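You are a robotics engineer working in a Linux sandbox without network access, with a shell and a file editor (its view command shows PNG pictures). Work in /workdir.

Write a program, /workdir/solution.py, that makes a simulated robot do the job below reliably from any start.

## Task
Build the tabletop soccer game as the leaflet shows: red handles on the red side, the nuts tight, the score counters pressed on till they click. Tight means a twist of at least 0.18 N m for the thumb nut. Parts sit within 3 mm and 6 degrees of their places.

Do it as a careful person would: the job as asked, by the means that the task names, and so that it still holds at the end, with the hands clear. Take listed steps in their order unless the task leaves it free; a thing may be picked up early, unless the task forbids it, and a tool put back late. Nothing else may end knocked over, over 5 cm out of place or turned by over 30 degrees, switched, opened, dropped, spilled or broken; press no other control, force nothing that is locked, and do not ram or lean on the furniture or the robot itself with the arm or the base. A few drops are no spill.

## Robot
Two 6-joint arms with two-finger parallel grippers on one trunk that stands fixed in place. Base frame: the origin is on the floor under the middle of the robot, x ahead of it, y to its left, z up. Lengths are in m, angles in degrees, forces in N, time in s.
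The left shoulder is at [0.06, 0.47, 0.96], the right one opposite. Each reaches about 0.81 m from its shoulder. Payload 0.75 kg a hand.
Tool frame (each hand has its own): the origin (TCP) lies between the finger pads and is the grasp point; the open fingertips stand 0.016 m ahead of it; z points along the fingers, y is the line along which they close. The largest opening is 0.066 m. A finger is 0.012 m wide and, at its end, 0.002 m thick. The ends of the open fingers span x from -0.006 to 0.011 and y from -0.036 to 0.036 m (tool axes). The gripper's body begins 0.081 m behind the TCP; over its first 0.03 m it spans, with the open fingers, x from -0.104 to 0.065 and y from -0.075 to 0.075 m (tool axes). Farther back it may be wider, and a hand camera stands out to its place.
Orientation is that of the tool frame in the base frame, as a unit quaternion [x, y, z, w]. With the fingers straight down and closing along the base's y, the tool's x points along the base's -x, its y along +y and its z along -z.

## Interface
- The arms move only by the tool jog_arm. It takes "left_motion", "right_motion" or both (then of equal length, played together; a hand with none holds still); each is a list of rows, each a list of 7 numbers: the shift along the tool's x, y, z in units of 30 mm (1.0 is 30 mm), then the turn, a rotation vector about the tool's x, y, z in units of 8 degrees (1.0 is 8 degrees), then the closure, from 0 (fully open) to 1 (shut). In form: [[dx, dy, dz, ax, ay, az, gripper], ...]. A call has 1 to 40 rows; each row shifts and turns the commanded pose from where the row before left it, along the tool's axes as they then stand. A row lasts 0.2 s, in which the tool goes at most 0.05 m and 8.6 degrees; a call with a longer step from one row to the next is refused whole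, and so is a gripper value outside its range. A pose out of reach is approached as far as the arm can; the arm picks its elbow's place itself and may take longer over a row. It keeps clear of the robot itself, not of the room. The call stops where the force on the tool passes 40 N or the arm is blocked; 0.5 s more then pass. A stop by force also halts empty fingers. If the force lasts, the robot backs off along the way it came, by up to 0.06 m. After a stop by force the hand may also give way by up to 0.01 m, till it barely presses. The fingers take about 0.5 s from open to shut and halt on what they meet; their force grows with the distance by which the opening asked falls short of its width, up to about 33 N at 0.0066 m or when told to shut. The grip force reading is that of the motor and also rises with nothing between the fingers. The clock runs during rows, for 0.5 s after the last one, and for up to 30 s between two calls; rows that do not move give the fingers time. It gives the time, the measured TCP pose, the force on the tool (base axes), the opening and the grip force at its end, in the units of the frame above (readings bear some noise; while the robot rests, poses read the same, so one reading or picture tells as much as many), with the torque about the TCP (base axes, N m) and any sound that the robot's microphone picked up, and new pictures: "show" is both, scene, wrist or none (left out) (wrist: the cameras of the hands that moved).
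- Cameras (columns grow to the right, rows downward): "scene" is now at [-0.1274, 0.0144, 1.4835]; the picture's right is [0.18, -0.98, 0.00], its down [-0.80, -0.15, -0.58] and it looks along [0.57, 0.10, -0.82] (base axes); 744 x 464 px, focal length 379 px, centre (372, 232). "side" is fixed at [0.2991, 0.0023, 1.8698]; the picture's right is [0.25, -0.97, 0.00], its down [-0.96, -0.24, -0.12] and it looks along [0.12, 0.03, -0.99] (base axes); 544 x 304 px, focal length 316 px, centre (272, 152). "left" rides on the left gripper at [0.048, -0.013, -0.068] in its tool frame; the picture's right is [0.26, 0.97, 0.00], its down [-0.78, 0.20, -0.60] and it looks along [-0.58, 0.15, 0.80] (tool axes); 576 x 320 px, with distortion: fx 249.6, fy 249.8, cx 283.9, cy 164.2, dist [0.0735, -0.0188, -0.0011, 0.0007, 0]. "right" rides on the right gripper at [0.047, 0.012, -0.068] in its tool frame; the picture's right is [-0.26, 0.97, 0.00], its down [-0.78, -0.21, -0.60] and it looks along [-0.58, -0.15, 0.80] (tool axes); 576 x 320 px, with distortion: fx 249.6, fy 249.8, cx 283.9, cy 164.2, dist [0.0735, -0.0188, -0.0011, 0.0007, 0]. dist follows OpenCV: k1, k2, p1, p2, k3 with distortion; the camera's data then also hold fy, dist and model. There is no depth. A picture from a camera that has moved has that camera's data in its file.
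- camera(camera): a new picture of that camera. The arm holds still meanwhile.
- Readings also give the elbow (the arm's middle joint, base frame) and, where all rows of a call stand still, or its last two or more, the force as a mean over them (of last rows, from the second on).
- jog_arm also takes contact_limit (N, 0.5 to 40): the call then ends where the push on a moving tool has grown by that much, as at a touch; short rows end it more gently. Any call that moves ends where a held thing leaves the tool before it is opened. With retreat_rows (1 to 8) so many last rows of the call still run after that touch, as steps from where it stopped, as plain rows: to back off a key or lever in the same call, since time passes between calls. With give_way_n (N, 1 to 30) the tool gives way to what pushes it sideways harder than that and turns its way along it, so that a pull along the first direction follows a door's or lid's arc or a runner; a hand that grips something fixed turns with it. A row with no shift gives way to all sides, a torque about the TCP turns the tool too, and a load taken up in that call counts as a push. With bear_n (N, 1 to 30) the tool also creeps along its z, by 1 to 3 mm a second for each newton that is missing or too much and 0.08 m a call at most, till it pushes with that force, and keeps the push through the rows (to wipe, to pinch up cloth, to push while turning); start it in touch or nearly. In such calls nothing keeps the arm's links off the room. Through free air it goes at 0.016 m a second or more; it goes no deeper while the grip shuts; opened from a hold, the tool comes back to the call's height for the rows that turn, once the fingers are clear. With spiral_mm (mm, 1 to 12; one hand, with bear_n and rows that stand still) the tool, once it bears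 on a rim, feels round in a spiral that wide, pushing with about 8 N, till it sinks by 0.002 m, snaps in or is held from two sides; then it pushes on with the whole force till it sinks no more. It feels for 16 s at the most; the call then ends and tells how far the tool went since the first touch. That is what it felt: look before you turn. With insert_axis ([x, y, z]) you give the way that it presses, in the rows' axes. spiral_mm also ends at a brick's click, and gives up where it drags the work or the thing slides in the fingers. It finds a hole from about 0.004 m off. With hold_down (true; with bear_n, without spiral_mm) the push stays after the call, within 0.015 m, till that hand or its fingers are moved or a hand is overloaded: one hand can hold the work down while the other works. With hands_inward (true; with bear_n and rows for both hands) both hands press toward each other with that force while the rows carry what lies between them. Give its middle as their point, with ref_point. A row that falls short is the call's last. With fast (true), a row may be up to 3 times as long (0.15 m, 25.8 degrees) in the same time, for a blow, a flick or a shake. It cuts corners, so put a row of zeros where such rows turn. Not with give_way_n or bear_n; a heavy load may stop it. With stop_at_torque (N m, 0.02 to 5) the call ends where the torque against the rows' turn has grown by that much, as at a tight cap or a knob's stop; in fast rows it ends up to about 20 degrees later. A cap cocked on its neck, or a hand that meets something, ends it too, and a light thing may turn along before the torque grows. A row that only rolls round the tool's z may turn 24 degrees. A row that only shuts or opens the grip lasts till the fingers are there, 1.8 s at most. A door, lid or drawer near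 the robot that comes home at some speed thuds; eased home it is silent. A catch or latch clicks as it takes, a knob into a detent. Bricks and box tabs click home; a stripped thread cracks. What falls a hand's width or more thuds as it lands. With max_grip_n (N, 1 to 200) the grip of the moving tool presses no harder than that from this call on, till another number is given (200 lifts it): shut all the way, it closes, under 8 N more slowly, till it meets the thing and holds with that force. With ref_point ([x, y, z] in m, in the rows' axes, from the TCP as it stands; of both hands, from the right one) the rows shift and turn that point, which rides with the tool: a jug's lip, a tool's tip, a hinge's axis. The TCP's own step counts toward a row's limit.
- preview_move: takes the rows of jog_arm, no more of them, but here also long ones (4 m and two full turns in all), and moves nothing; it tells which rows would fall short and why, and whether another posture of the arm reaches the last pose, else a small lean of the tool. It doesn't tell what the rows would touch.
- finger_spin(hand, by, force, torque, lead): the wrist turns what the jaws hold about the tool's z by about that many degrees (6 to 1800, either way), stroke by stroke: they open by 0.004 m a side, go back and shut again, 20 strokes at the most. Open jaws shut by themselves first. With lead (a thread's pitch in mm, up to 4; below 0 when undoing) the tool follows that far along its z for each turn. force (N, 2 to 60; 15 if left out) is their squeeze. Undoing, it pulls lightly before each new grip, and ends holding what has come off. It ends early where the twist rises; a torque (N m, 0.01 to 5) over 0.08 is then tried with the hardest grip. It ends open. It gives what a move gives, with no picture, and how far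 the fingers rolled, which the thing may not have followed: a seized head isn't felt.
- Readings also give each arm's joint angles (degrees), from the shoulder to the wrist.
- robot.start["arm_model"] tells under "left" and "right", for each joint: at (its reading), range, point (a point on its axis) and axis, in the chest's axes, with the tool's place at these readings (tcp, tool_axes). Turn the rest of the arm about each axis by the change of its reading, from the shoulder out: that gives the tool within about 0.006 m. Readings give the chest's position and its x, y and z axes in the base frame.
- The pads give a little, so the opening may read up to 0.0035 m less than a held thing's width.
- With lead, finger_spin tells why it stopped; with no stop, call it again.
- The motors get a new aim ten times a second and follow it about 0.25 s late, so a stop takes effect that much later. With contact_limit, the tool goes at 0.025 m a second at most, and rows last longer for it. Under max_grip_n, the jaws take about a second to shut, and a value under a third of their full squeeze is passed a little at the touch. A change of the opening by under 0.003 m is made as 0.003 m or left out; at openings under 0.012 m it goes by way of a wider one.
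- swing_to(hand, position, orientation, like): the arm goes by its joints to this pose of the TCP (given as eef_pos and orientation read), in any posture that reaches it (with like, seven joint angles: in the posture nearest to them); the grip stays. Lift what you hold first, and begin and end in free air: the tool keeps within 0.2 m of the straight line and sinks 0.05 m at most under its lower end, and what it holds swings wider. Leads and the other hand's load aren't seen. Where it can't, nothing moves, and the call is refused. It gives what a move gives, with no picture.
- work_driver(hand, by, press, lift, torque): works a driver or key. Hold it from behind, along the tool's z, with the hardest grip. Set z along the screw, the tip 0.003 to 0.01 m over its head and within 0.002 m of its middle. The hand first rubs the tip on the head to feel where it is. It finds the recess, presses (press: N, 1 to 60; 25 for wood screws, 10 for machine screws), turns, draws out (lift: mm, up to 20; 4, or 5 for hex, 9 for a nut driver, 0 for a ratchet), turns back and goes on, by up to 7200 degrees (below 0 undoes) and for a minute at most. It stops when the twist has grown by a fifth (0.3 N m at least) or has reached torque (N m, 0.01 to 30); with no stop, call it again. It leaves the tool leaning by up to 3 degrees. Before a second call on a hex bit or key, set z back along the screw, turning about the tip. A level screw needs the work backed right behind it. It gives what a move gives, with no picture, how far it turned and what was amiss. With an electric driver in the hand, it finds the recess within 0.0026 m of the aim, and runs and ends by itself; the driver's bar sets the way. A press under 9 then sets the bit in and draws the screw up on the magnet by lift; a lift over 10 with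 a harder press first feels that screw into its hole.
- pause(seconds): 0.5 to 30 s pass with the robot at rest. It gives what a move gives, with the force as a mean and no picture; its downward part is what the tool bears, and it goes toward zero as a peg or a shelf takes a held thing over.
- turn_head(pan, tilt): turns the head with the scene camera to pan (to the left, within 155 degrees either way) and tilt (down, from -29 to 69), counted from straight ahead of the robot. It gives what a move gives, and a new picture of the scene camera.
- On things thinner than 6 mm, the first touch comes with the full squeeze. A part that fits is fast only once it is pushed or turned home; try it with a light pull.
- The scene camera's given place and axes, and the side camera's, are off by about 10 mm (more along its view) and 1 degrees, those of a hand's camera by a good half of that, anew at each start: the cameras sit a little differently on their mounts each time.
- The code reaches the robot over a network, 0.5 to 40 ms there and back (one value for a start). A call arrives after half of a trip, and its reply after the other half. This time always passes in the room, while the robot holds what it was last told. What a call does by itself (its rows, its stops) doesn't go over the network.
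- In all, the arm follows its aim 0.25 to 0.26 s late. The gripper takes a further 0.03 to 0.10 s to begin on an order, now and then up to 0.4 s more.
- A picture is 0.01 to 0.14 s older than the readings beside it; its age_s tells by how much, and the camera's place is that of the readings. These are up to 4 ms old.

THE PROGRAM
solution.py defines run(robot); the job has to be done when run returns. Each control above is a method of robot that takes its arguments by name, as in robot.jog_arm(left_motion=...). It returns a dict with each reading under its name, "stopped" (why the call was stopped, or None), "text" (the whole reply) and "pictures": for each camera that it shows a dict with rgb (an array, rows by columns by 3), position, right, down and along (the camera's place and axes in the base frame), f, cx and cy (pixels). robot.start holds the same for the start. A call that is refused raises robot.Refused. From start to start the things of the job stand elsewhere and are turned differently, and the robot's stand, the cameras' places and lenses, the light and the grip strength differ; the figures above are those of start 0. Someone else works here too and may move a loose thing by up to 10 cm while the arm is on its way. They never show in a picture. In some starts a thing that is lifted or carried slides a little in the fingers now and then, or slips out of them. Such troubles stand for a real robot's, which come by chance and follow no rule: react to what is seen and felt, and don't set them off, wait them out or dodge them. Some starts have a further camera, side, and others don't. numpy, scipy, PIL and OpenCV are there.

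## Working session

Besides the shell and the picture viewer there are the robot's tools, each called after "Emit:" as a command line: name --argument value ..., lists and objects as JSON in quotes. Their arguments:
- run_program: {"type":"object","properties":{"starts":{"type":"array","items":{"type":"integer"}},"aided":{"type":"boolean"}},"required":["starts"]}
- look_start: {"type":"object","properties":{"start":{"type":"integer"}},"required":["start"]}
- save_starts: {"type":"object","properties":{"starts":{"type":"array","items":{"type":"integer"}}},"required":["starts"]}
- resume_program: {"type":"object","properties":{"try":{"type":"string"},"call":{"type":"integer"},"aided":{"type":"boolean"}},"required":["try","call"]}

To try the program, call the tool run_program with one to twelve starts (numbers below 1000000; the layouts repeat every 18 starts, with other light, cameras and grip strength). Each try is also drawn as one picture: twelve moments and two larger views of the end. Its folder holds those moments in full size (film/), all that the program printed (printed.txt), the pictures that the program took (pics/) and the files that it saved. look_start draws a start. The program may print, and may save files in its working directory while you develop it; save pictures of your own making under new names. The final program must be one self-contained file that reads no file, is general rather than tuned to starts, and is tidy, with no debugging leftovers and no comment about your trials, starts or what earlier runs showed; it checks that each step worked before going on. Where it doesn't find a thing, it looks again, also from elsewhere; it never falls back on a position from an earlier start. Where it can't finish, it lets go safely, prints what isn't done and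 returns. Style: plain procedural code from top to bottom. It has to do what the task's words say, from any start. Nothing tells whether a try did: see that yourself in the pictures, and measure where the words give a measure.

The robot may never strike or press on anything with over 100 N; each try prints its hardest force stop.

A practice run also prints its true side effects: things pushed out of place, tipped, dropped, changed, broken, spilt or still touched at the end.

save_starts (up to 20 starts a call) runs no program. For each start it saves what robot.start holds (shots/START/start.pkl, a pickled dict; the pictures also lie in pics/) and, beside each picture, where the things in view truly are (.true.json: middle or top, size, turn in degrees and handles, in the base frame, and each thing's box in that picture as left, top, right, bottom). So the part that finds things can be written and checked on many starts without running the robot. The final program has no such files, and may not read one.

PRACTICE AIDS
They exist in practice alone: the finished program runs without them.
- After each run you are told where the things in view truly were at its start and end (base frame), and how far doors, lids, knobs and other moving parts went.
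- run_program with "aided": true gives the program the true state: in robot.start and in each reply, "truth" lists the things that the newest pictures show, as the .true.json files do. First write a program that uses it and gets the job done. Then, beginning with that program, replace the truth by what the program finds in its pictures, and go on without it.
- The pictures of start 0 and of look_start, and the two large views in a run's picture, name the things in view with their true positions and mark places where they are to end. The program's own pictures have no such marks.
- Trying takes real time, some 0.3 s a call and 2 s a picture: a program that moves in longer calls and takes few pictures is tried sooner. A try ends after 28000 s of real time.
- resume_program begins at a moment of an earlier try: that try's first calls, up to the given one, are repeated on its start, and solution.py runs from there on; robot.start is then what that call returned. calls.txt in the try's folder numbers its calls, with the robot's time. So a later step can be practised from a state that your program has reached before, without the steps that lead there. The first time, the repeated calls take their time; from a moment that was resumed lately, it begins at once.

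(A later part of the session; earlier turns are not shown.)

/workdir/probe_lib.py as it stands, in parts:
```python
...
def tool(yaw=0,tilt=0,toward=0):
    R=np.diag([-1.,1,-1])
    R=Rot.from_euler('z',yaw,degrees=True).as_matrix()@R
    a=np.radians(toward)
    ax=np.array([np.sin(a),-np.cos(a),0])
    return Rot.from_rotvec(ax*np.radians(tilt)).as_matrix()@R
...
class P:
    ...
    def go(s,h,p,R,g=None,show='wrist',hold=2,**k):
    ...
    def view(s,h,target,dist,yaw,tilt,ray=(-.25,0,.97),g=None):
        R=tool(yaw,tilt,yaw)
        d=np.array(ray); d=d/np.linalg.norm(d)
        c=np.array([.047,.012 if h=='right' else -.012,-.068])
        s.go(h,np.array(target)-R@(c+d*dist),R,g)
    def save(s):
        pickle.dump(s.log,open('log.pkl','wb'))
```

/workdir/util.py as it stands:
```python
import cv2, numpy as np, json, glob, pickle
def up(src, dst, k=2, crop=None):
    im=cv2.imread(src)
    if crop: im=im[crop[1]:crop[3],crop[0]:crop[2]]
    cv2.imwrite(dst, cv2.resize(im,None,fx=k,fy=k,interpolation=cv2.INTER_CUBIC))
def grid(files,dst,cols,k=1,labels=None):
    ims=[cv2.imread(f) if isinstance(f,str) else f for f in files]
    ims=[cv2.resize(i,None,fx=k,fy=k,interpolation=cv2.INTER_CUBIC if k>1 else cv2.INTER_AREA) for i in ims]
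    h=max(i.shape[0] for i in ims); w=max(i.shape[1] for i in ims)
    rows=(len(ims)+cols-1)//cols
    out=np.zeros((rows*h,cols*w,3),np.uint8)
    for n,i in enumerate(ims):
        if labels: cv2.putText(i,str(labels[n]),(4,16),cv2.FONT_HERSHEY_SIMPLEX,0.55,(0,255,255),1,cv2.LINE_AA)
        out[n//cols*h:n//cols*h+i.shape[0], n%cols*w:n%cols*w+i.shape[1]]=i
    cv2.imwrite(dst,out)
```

View /workdir/v/a.png

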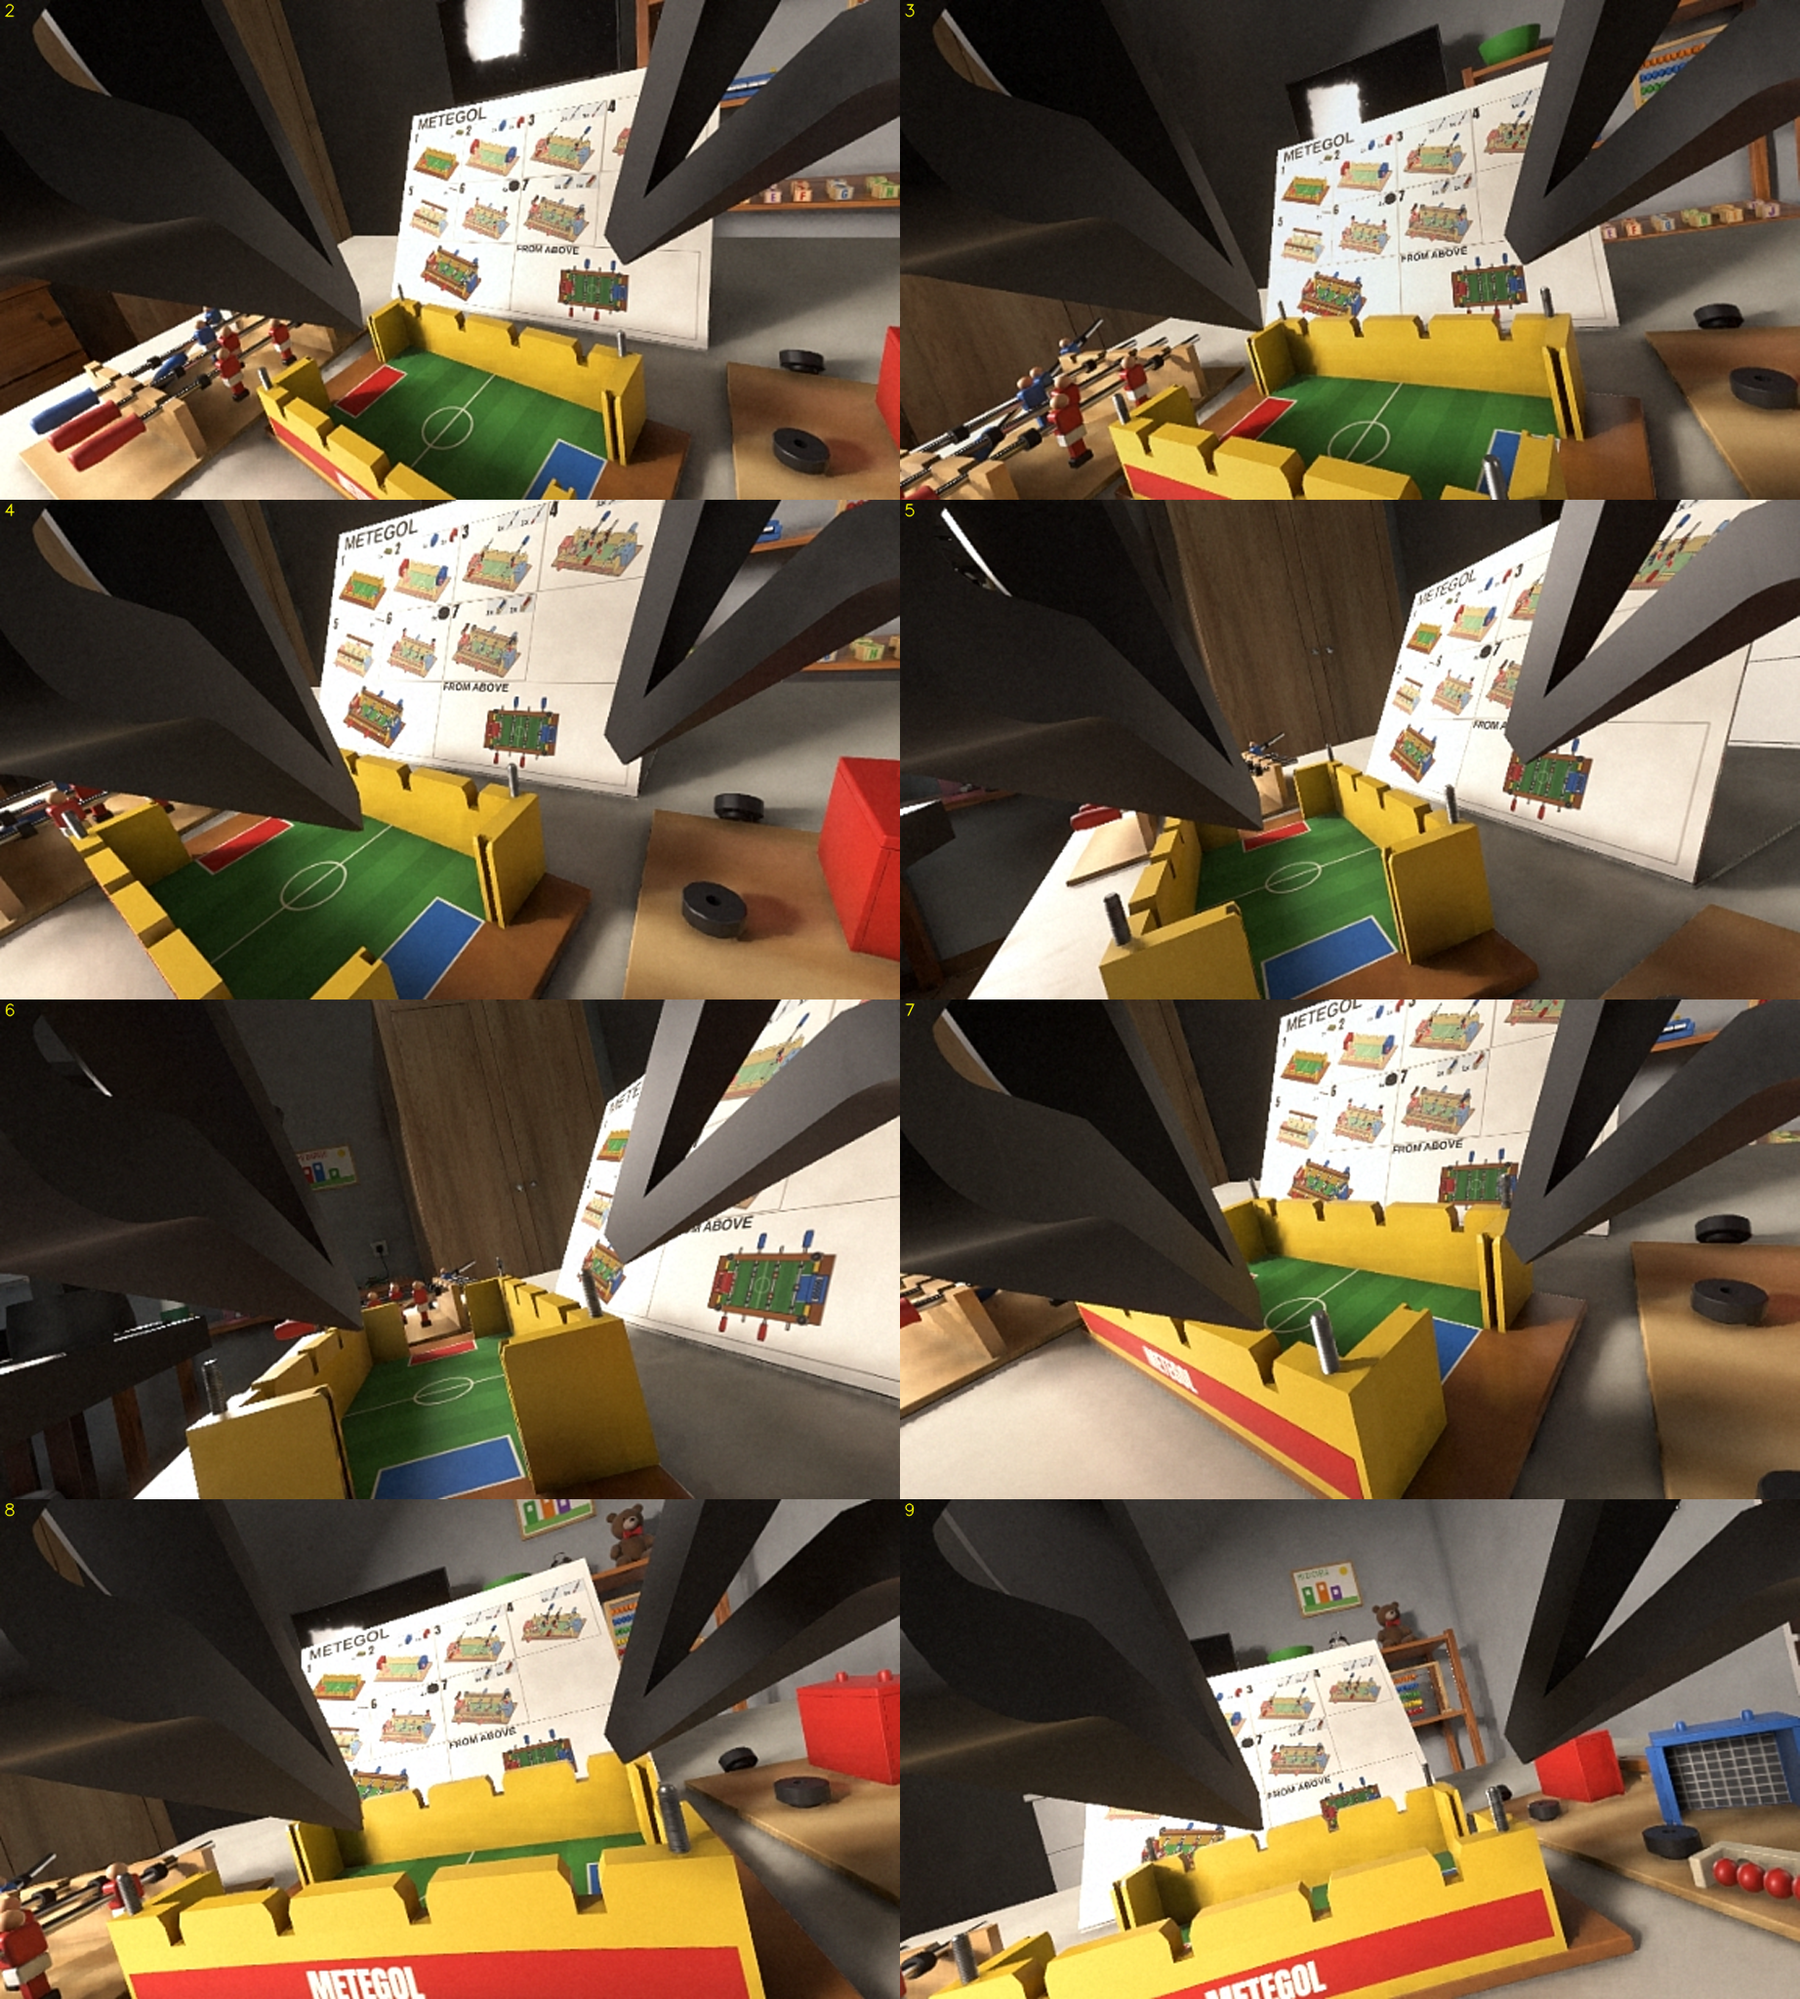

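```bash
cd /workdir; python3 -c "
from util import *
L=pickle.load(open('runs/004_start10/log.pkl','rb'))
im=lambda i:L[i][4]['pictures'][L[i][1]]['rgb'][::-1,::-1,::-1].copy()
s=[12,13,14,18,20,21,22,24]
grid([im(i) for i in s],'v/a.png',2,1.55,labels=s)
s=[27,28,29,30,31,33]
grid([im(i) for i in s],'v/b.png',2,1.55,labels=s)
"
```

```text
(no output)
```

View /workdir/v/a.png

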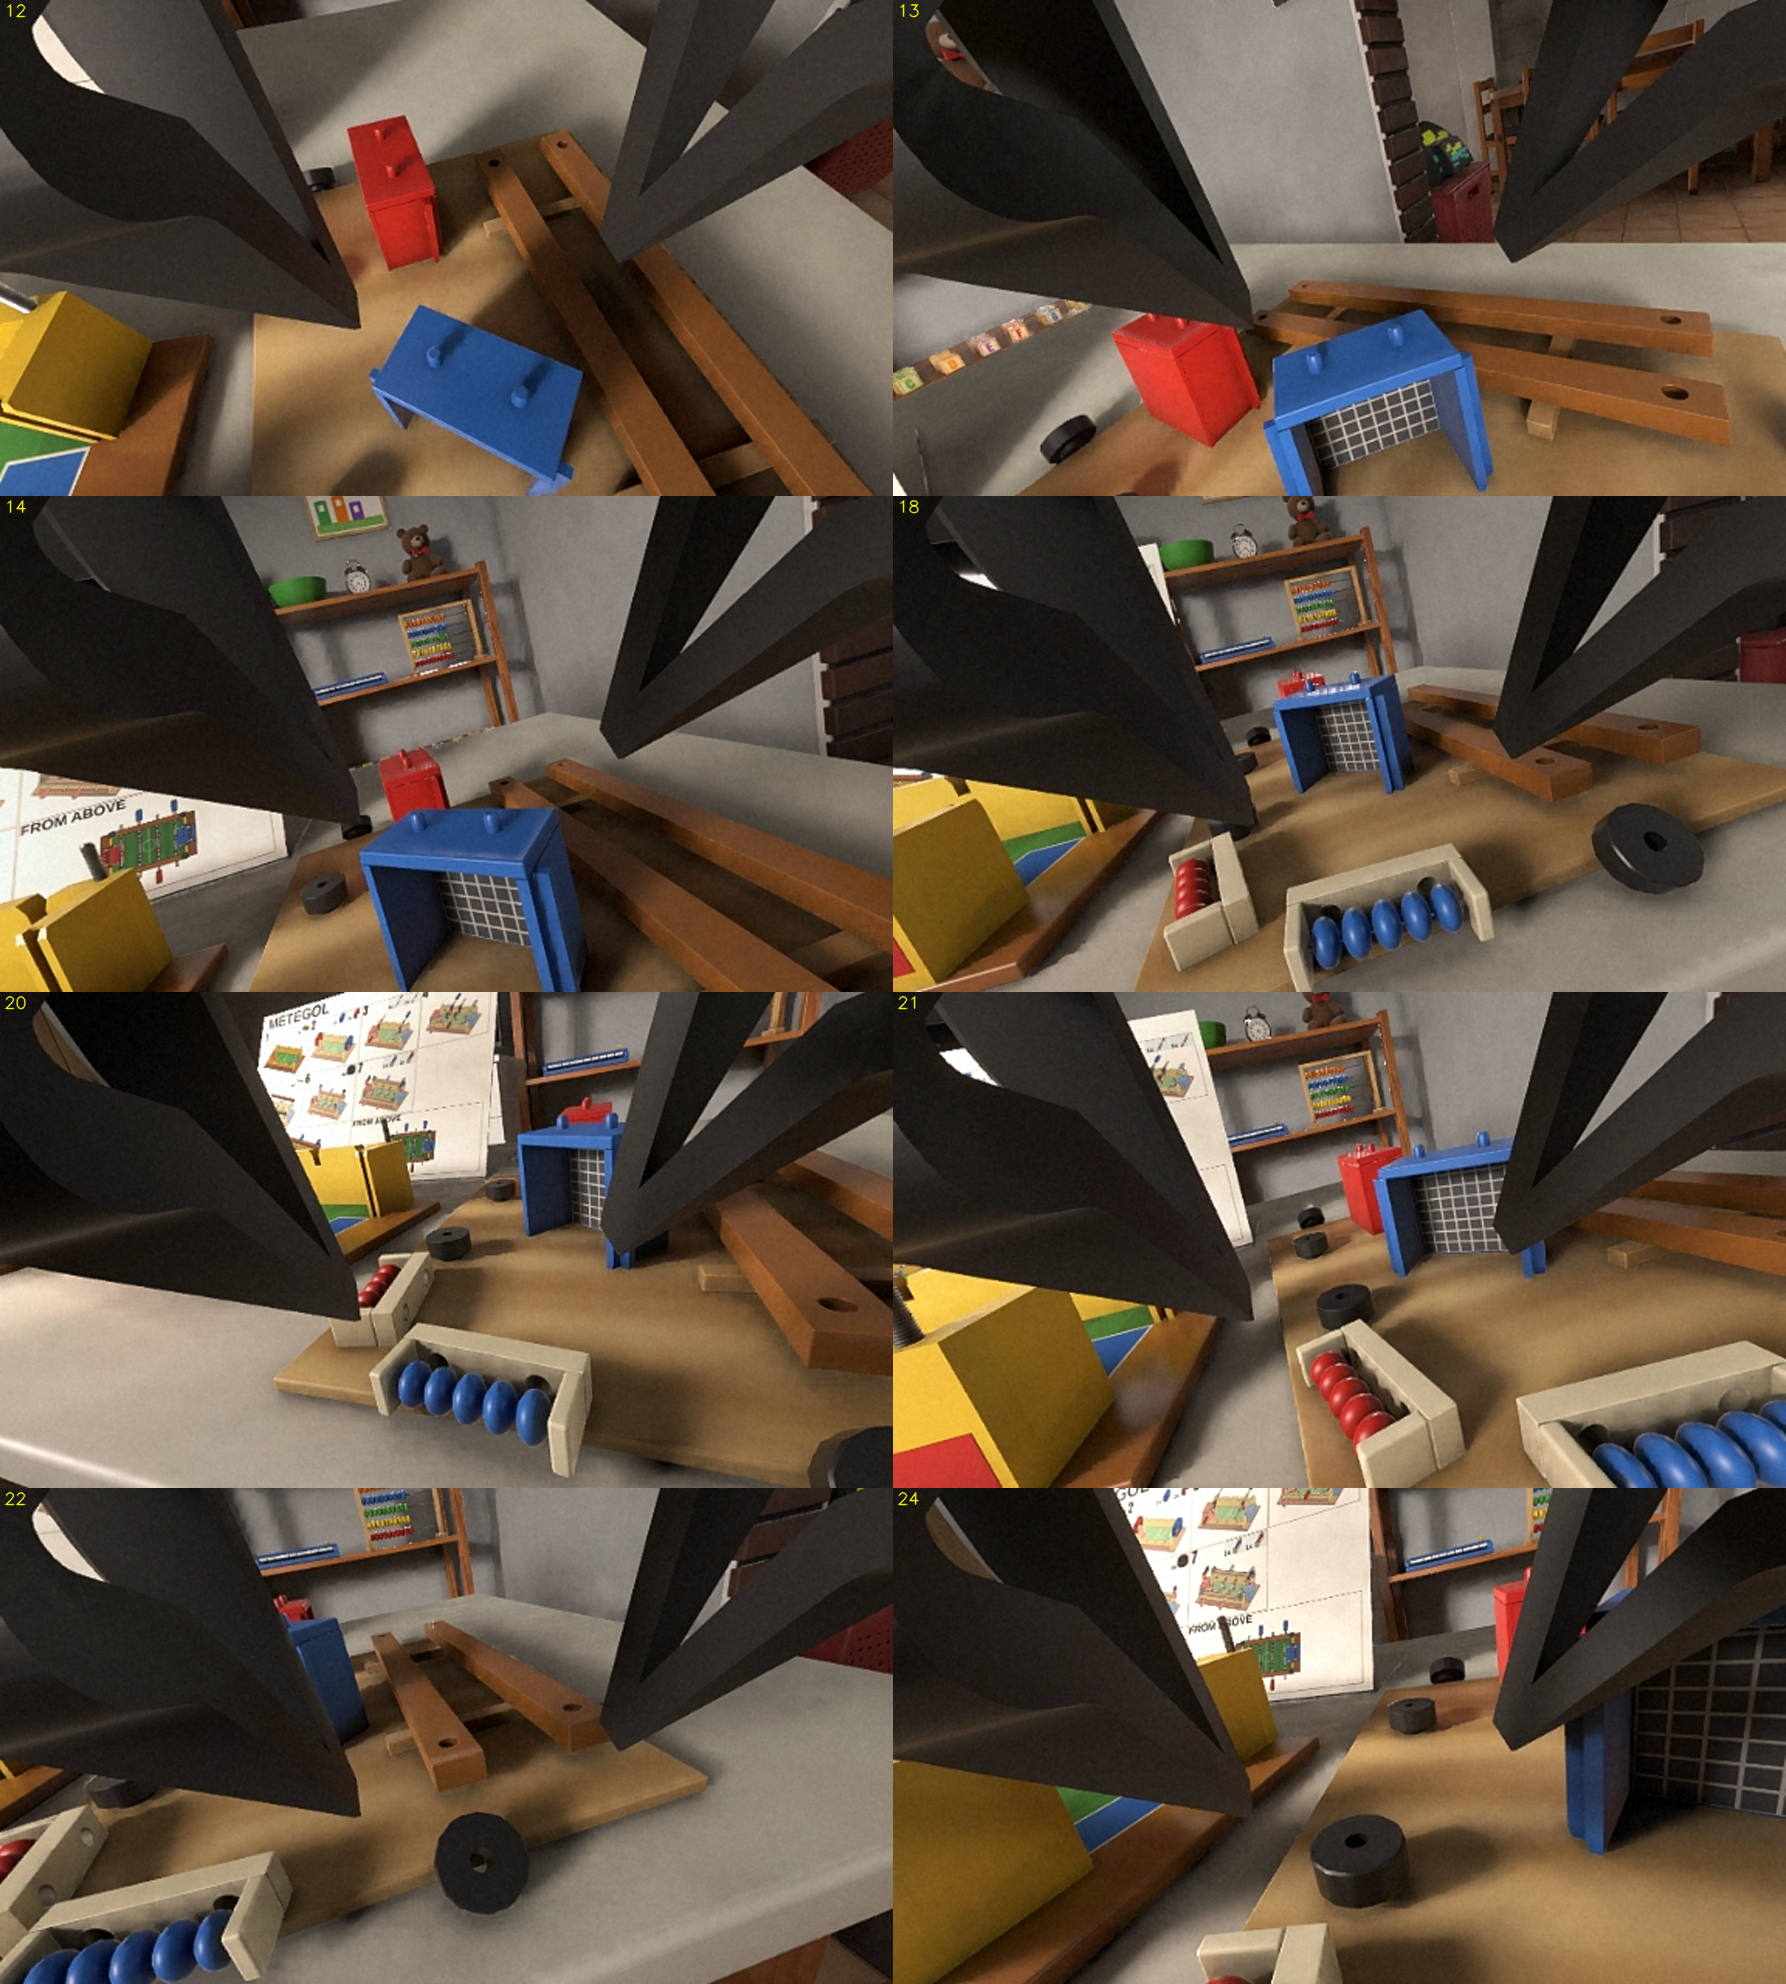

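View /workdir/v/b.png

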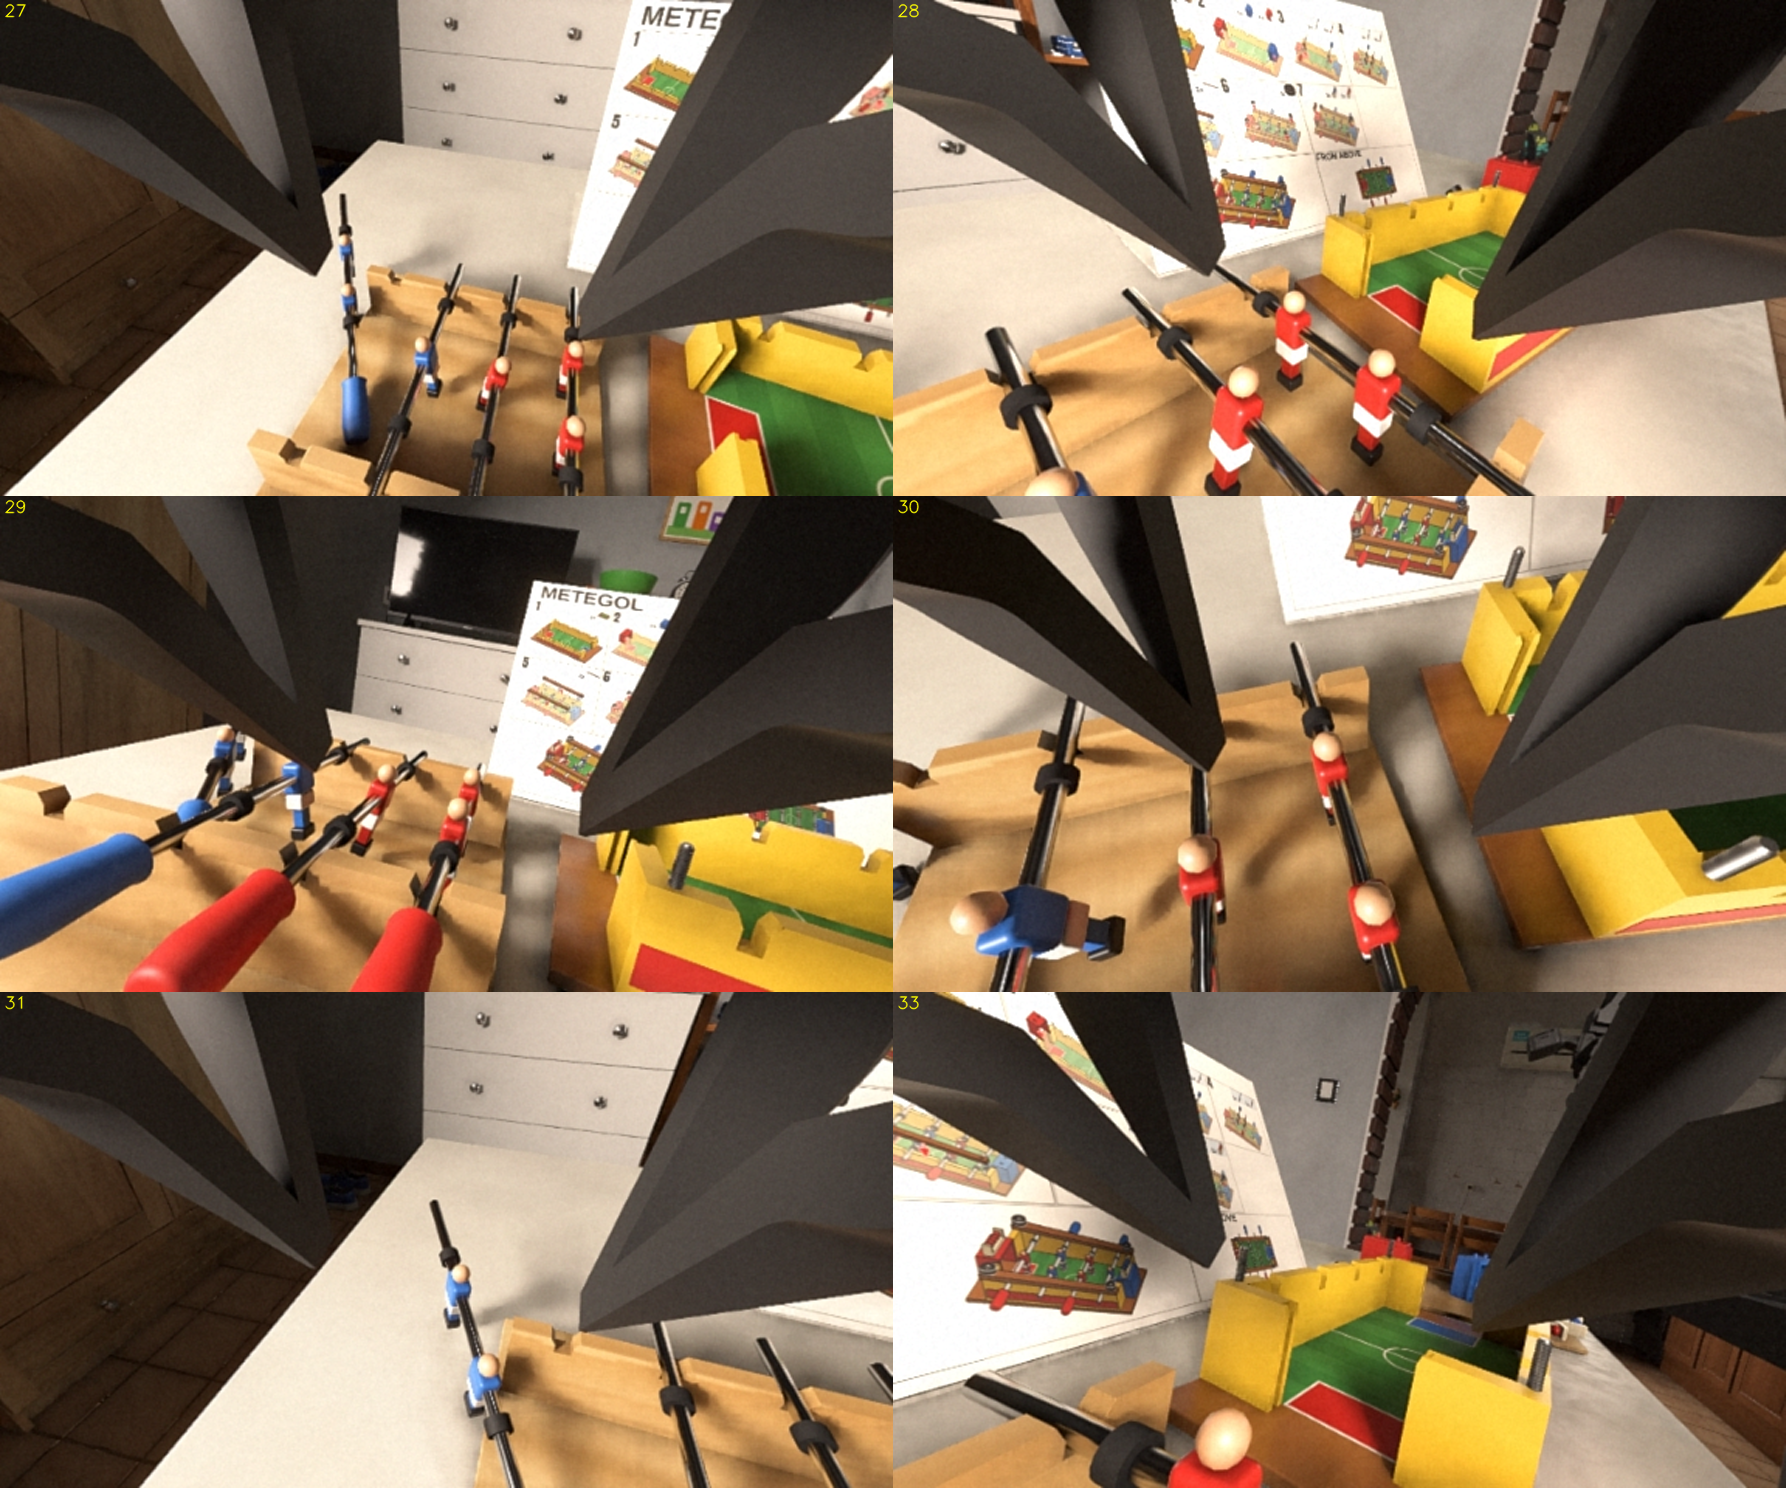

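```bash
cd /workdir; python3 -c "
from util import *
s=pickle.load(open('shots/14/start.pkl','rb'))
p=s['pictures']['scene']
def ray(u,v): return p['along']+p['right']*(u-p['cx'])/p['f']+p['down']*(v-p['cy'])/p['f']
for u,v in [(335,144),(447,136),(114,255),(568,257),(512,88),(175,90)]:
    d=ray(u,v); print(p['position']+d*(0.74-p['position'][2])/d[2])
for u,v in [(453,28),(305,33)]:
    d=ray(u,v); print([np.round(p['position']+d*(z-p['position'][2])/d[2],3) for z in (0.95,1.0,1.05)])
"
cat > main.py <<'E'
def run(robot):
    a=P(robot)
    a.go('left',[0.3,0.5,1.05],tool(0),show=None)
    h='right'
    a.go(h,[0.45,-0.2,1.05],tool(25,35,25),show=None)
    for y,z in [(-.12,.93),(-.05,.93),(0.02,.93),(0.03,.86),(-.04,.86),(-.11,.79),(0.04,.79)]:
        x=.66+(z-.74)*.35
        a.view(h,(x,y,z),.19,20,42,ray=(-.4,0,.92))
    a.go(h,[0.45,-0.2,1.05],tool(25,35,25),show=None)
    a.go(h,[0.4,-0.45,1.05],tool(0),show=None)
    h='left'
    a.go(h,[0.45,0.25,1.05],tool(-25,35,-25),show=None)
    for y,z in [(.14,.93),(.06,.93),(0.14,.86),(0.06,.86),(.1,.79)]:
        x=.66+(z-.74)*.35
        a.view(h,(x,y,z),.18,-20,42,ray=(-.4,0,.92))
    a.save()
E
cat probe_lib.py main.py > solution.py
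```

```text
[0.66721129 0.12752617 0.74      ]
[ 0.707129  -0.2608763  0.74     ]
[0.24190245 0.69782664 0.74      ]
[ 0.23710786 -0.52732221  0.74      ]
[ 0.98143933 -0.55255424  0.74      ]
[0.9672445  0.77600214 0.74      ]
[array([ 0.998, -0.274,  0.95 ]), array([ 0.891, -0.248,  1.   ]), array([ 0.784, -0.222,  1.05 ])]
[array([0.965, 0.225, 0.95 ]), array([0.861, 0.204, 1.   ]), array([0.757, 0.182, 1.05 ])]
```

```bash
cd /workdir; sed -i 's/x=.66+(z-.74)\*.35/x=.68-.1*y+(z-.74)*.3/' main.py; cat probe_lib.py main.py > solution.py
```

```text
(no output)
```

Emit:
run_program --starts '[14]'

```text
start 14: the program ran to its end; ended at 33 s after 15 calls; force stops 0; side effects: none; picture: runs/005_start14/film.png
truly, at the start (base frame, m): soccer game box middle [0.445, 0.08, 0.784], turned -90.0 degrees; red keeper rod middle [0.413, 0.375, 0.787], turned -99.0 degrees; blue striker rod middle [0.43, 0.48, 0.787], turned -99.0 degrees; red striker rod middle [0.404, 0.32, 0.787], turned -99.0 degrees; blue keeper rod middle [0.421, 0.426, 0.787], turned -99.0 degrees; red goal middle [0.533, -0.221, 0.783], turned -18.0 degrees; top rail middle [0.435, -0.298, 0.762], turned 0.0 degrees; blue goal middle [0.429, -0.226, 0.783], turned 99.0 degrees; top rail middle [0.435, -0.352, 0.762], turned 0.0 degrees; red score counter middle [0.351, -0.126, 0.756], turned 101.0 degrees; thumb nut middle [0.57, -0.147, 0.755], turned -90.0 degrees; thumb nut middle [0.51, -0.147, 0.755], turned -90.0 degrees; blue score counter middle [0.291, -0.231, 0.756], turned -7.0 degrees; thumb nut middle [0.61, -0.303, 0.749], turned -121.0 degrees; thumb nut middle [0.335, -0.195, 0.755], turned -98.0 degrees; soccer parts board middle [0.435,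 -0.25, 0.748], turned -90.0 degrees
truly, at the end (base frame, m): soccer game box middle [0.445, 0.08, 0.784], turned -90.0 degrees; red keeper rod middle [0.413, 0.375, 0.787], turned -99.0 degrees; blue striker rod middle [0.43, 0.48, 0.787], turned -99.0 degrees; red striker rod middle [0.404, 0.32, 0.787], turned -99.0 degrees; blue keeper rod middle [0.421, 0.426, 0.787], turned -99.0 degrees; red goal middle [0.533, -0.221, 0.783], turned -18.0 degrees; top rail middle [0.435, -0.298, 0.762], turned 0.0 degrees; blue goal middle [0.429, -0.226, 0.783], turned 99.0 degrees; top rail middle [0.435, -0.352, 0.762], turned 0.0 degrees; red score counter middle [0.351, -0.126, 0.756], turned 101.0 degrees; thumb nut middle [0.57, -0.147, 0.755], turned -90.0 degrees; thumb nut middle [0.51, -0.147, 0.755], turned -90.0 degrees; blue score counter middle [0.291, -0.231, 0.756], turned -7.0 degrees; thumb nut middle [0.61, -0.303, 0.749], turned -121.0 degrees; thumb nut middle [0.335, -0.195, 0.755], turned -98.0 degrees; soccer game leaflet middle [0.748, -0.026, 0.873], turned -82.0 degrees
0 go left [0.3  0.5  1.05] err [ 0.   1.2 -1.9] rot [-1.15  0.34  0.11] None 3.6 [4.0, 0.7, 2.2] [-8.3, -21.7, 0.0, 114.2, 1.1, 88.1, -8.3]
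1 go right [ 0.45 -0.2   1.05] err [-0.1  2.2 -4.2] rot [-0.1   0.81 -0.28] None 5.9 [4.5, 4.4, 2.5] [37.9, 1.8, 0.0, 97.2, -9.6, 47.9, 17.5]
2 go right [ 0.666 -0.163  0.99 ] err [-1.9  0.2 -2.1] rot [0.06 0.76 0.05] None 8.4 [-12.8, -6.2, -3.4] [28.5, 42.7, 0.0, 47.8, -7.1, 48.8, 11.3]
3 go right [ 0.659 -0.093  0.99 ] err [-0.4 -1.3 -1.4] rot [-0.06  0.85  0.02] None 9.9 [-3.9, -3.4, 0.2] [34.8, 60.3, 0.0, 14.0, -10.4, 65.8, 15.6]
unreachable [ 0.6522184  -0.02290017  0.98971133]
unreachable [ 0.6302184  -0.01290017  0.91971133]
4 go right [ 0.637 -0.083  0.92 ] err [ -0.5  -1.8 -25.3] rot [-1.28  2.36 -0.09] None 11.5 [13.0, 8.8, -0.4] [36.9, 52.9, 0.0, 45.7, -15.7, 44.5, 24.3]
5 go right [ 0.623 -0.153  0.85 ] err [ -4.6  -1.1 -23. ] rot [-0.95  1.95 -0.12] None 13.2 [8.6, 5.7, -2.3] [31.9, 45.4, 0.0, 74.2, -20.5, 22.6, 28.1]
6 go right [ 0.608 -0.003  0.85 ] err [ 2.  -1.8 -0.3] rot [-0.22  0.35 -0.32] None 15.3 [-11.6, -11.2, 0.0] [44.7, 66.9, 0.0, 27.7, -21.9, 48.7, 33.9]
7 go right [ 0.45 -0.2   1.05] err [ 1.7  2.4 -5.8] rot [-0.45  0.7   0.1 ] None 18.4 [5.8, 6.2, 1.4] [37.9, 2.2, 0.0, 97.0, -9.9, 47.7, 17.2]
8 go right [ 0.4  -0.45  1.05] err [-3.2 -0.1 -0.1] rot [0.8  0.11 0.11] None 21.1 [-5.4, 0.4, -3.2] [2.9, -4.1, 0.0, 96.7, 0.8, 87.5, 2.7]
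9 go left [0.45 0.25 1.05] err [-3.9  3.3  3. ] rot [-0.42  0.3   0.38] None 24.1 [-3.9, 3.0, -1.4] [30.7, -5.1, 0.0, 104.2, -4.3, 46.3, 8.2]
10 go left [0.649 0.18  0.986] err [-2.  -1.1  2.6] rot [-0.49  0.17 -0.19] None 26.6 [-9.9, 4.4, -1.5] [27.8, 35.8, 0.0, 60.3, -7.0, 42.4, 11.2]
11 go left [0.657 0.1   0.986] err [-0.6  1.2  1.9] rot [-0.37  0.08  0.12] None 28.1 [-11.5, 8.1, -3.6] [34.4, 52.1, 0.0, 30.4, -11.1, 56.9, 17.2]
12 go left [0.628 0.18  0.916] err [ -2.1  -2.2 -20.5] rot [0.32 1.91 0.12] None 29.8 [9.2, -5.6, -1.4] [29.1, 37.9, 0.0, 74.1, -11.8, 28.9, 17.7]
13 go left [0.636 0.1   0.916] err [-0.1  1.   1.3] rot [-0.25  0.17  0.16] None 31.4 [-8.5, 7.3, -0.3] [35.6, 46.9, 0.0, 53.9, -16.1, 39.5, 24.5]
14 go left [0.611 0.14  0.846] err [ -3.3   0.  -19.9] rot [ 0.73  1.73 -0.07] None 32.9 [8.0, -5.7, -3.1] [33.9, 45.1, 0.0, 75.2, -24.2, 22.3, 33.2]
```

```bash
cd /workdir; python3 -c "
from util import *
L=pickle.load(open('runs/005_start14/log.pkl','rb'))
im=lambda i,c:L[i][4]['pictures'][L[i][1]]['rgb'][::-1,::-1,::-1][c[1]:c[1]+200,c[0]:c[0]+300].copy()
s=[(3,(170,100)),(4,(170,100)),(5,(170,110)),(6,(170,110)),(11,(130,100)),(13,(130,100))]
grid([im(*i) for i in s],'v/a.png',2,3,labels=s)
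"
```

```text
(no output)
```

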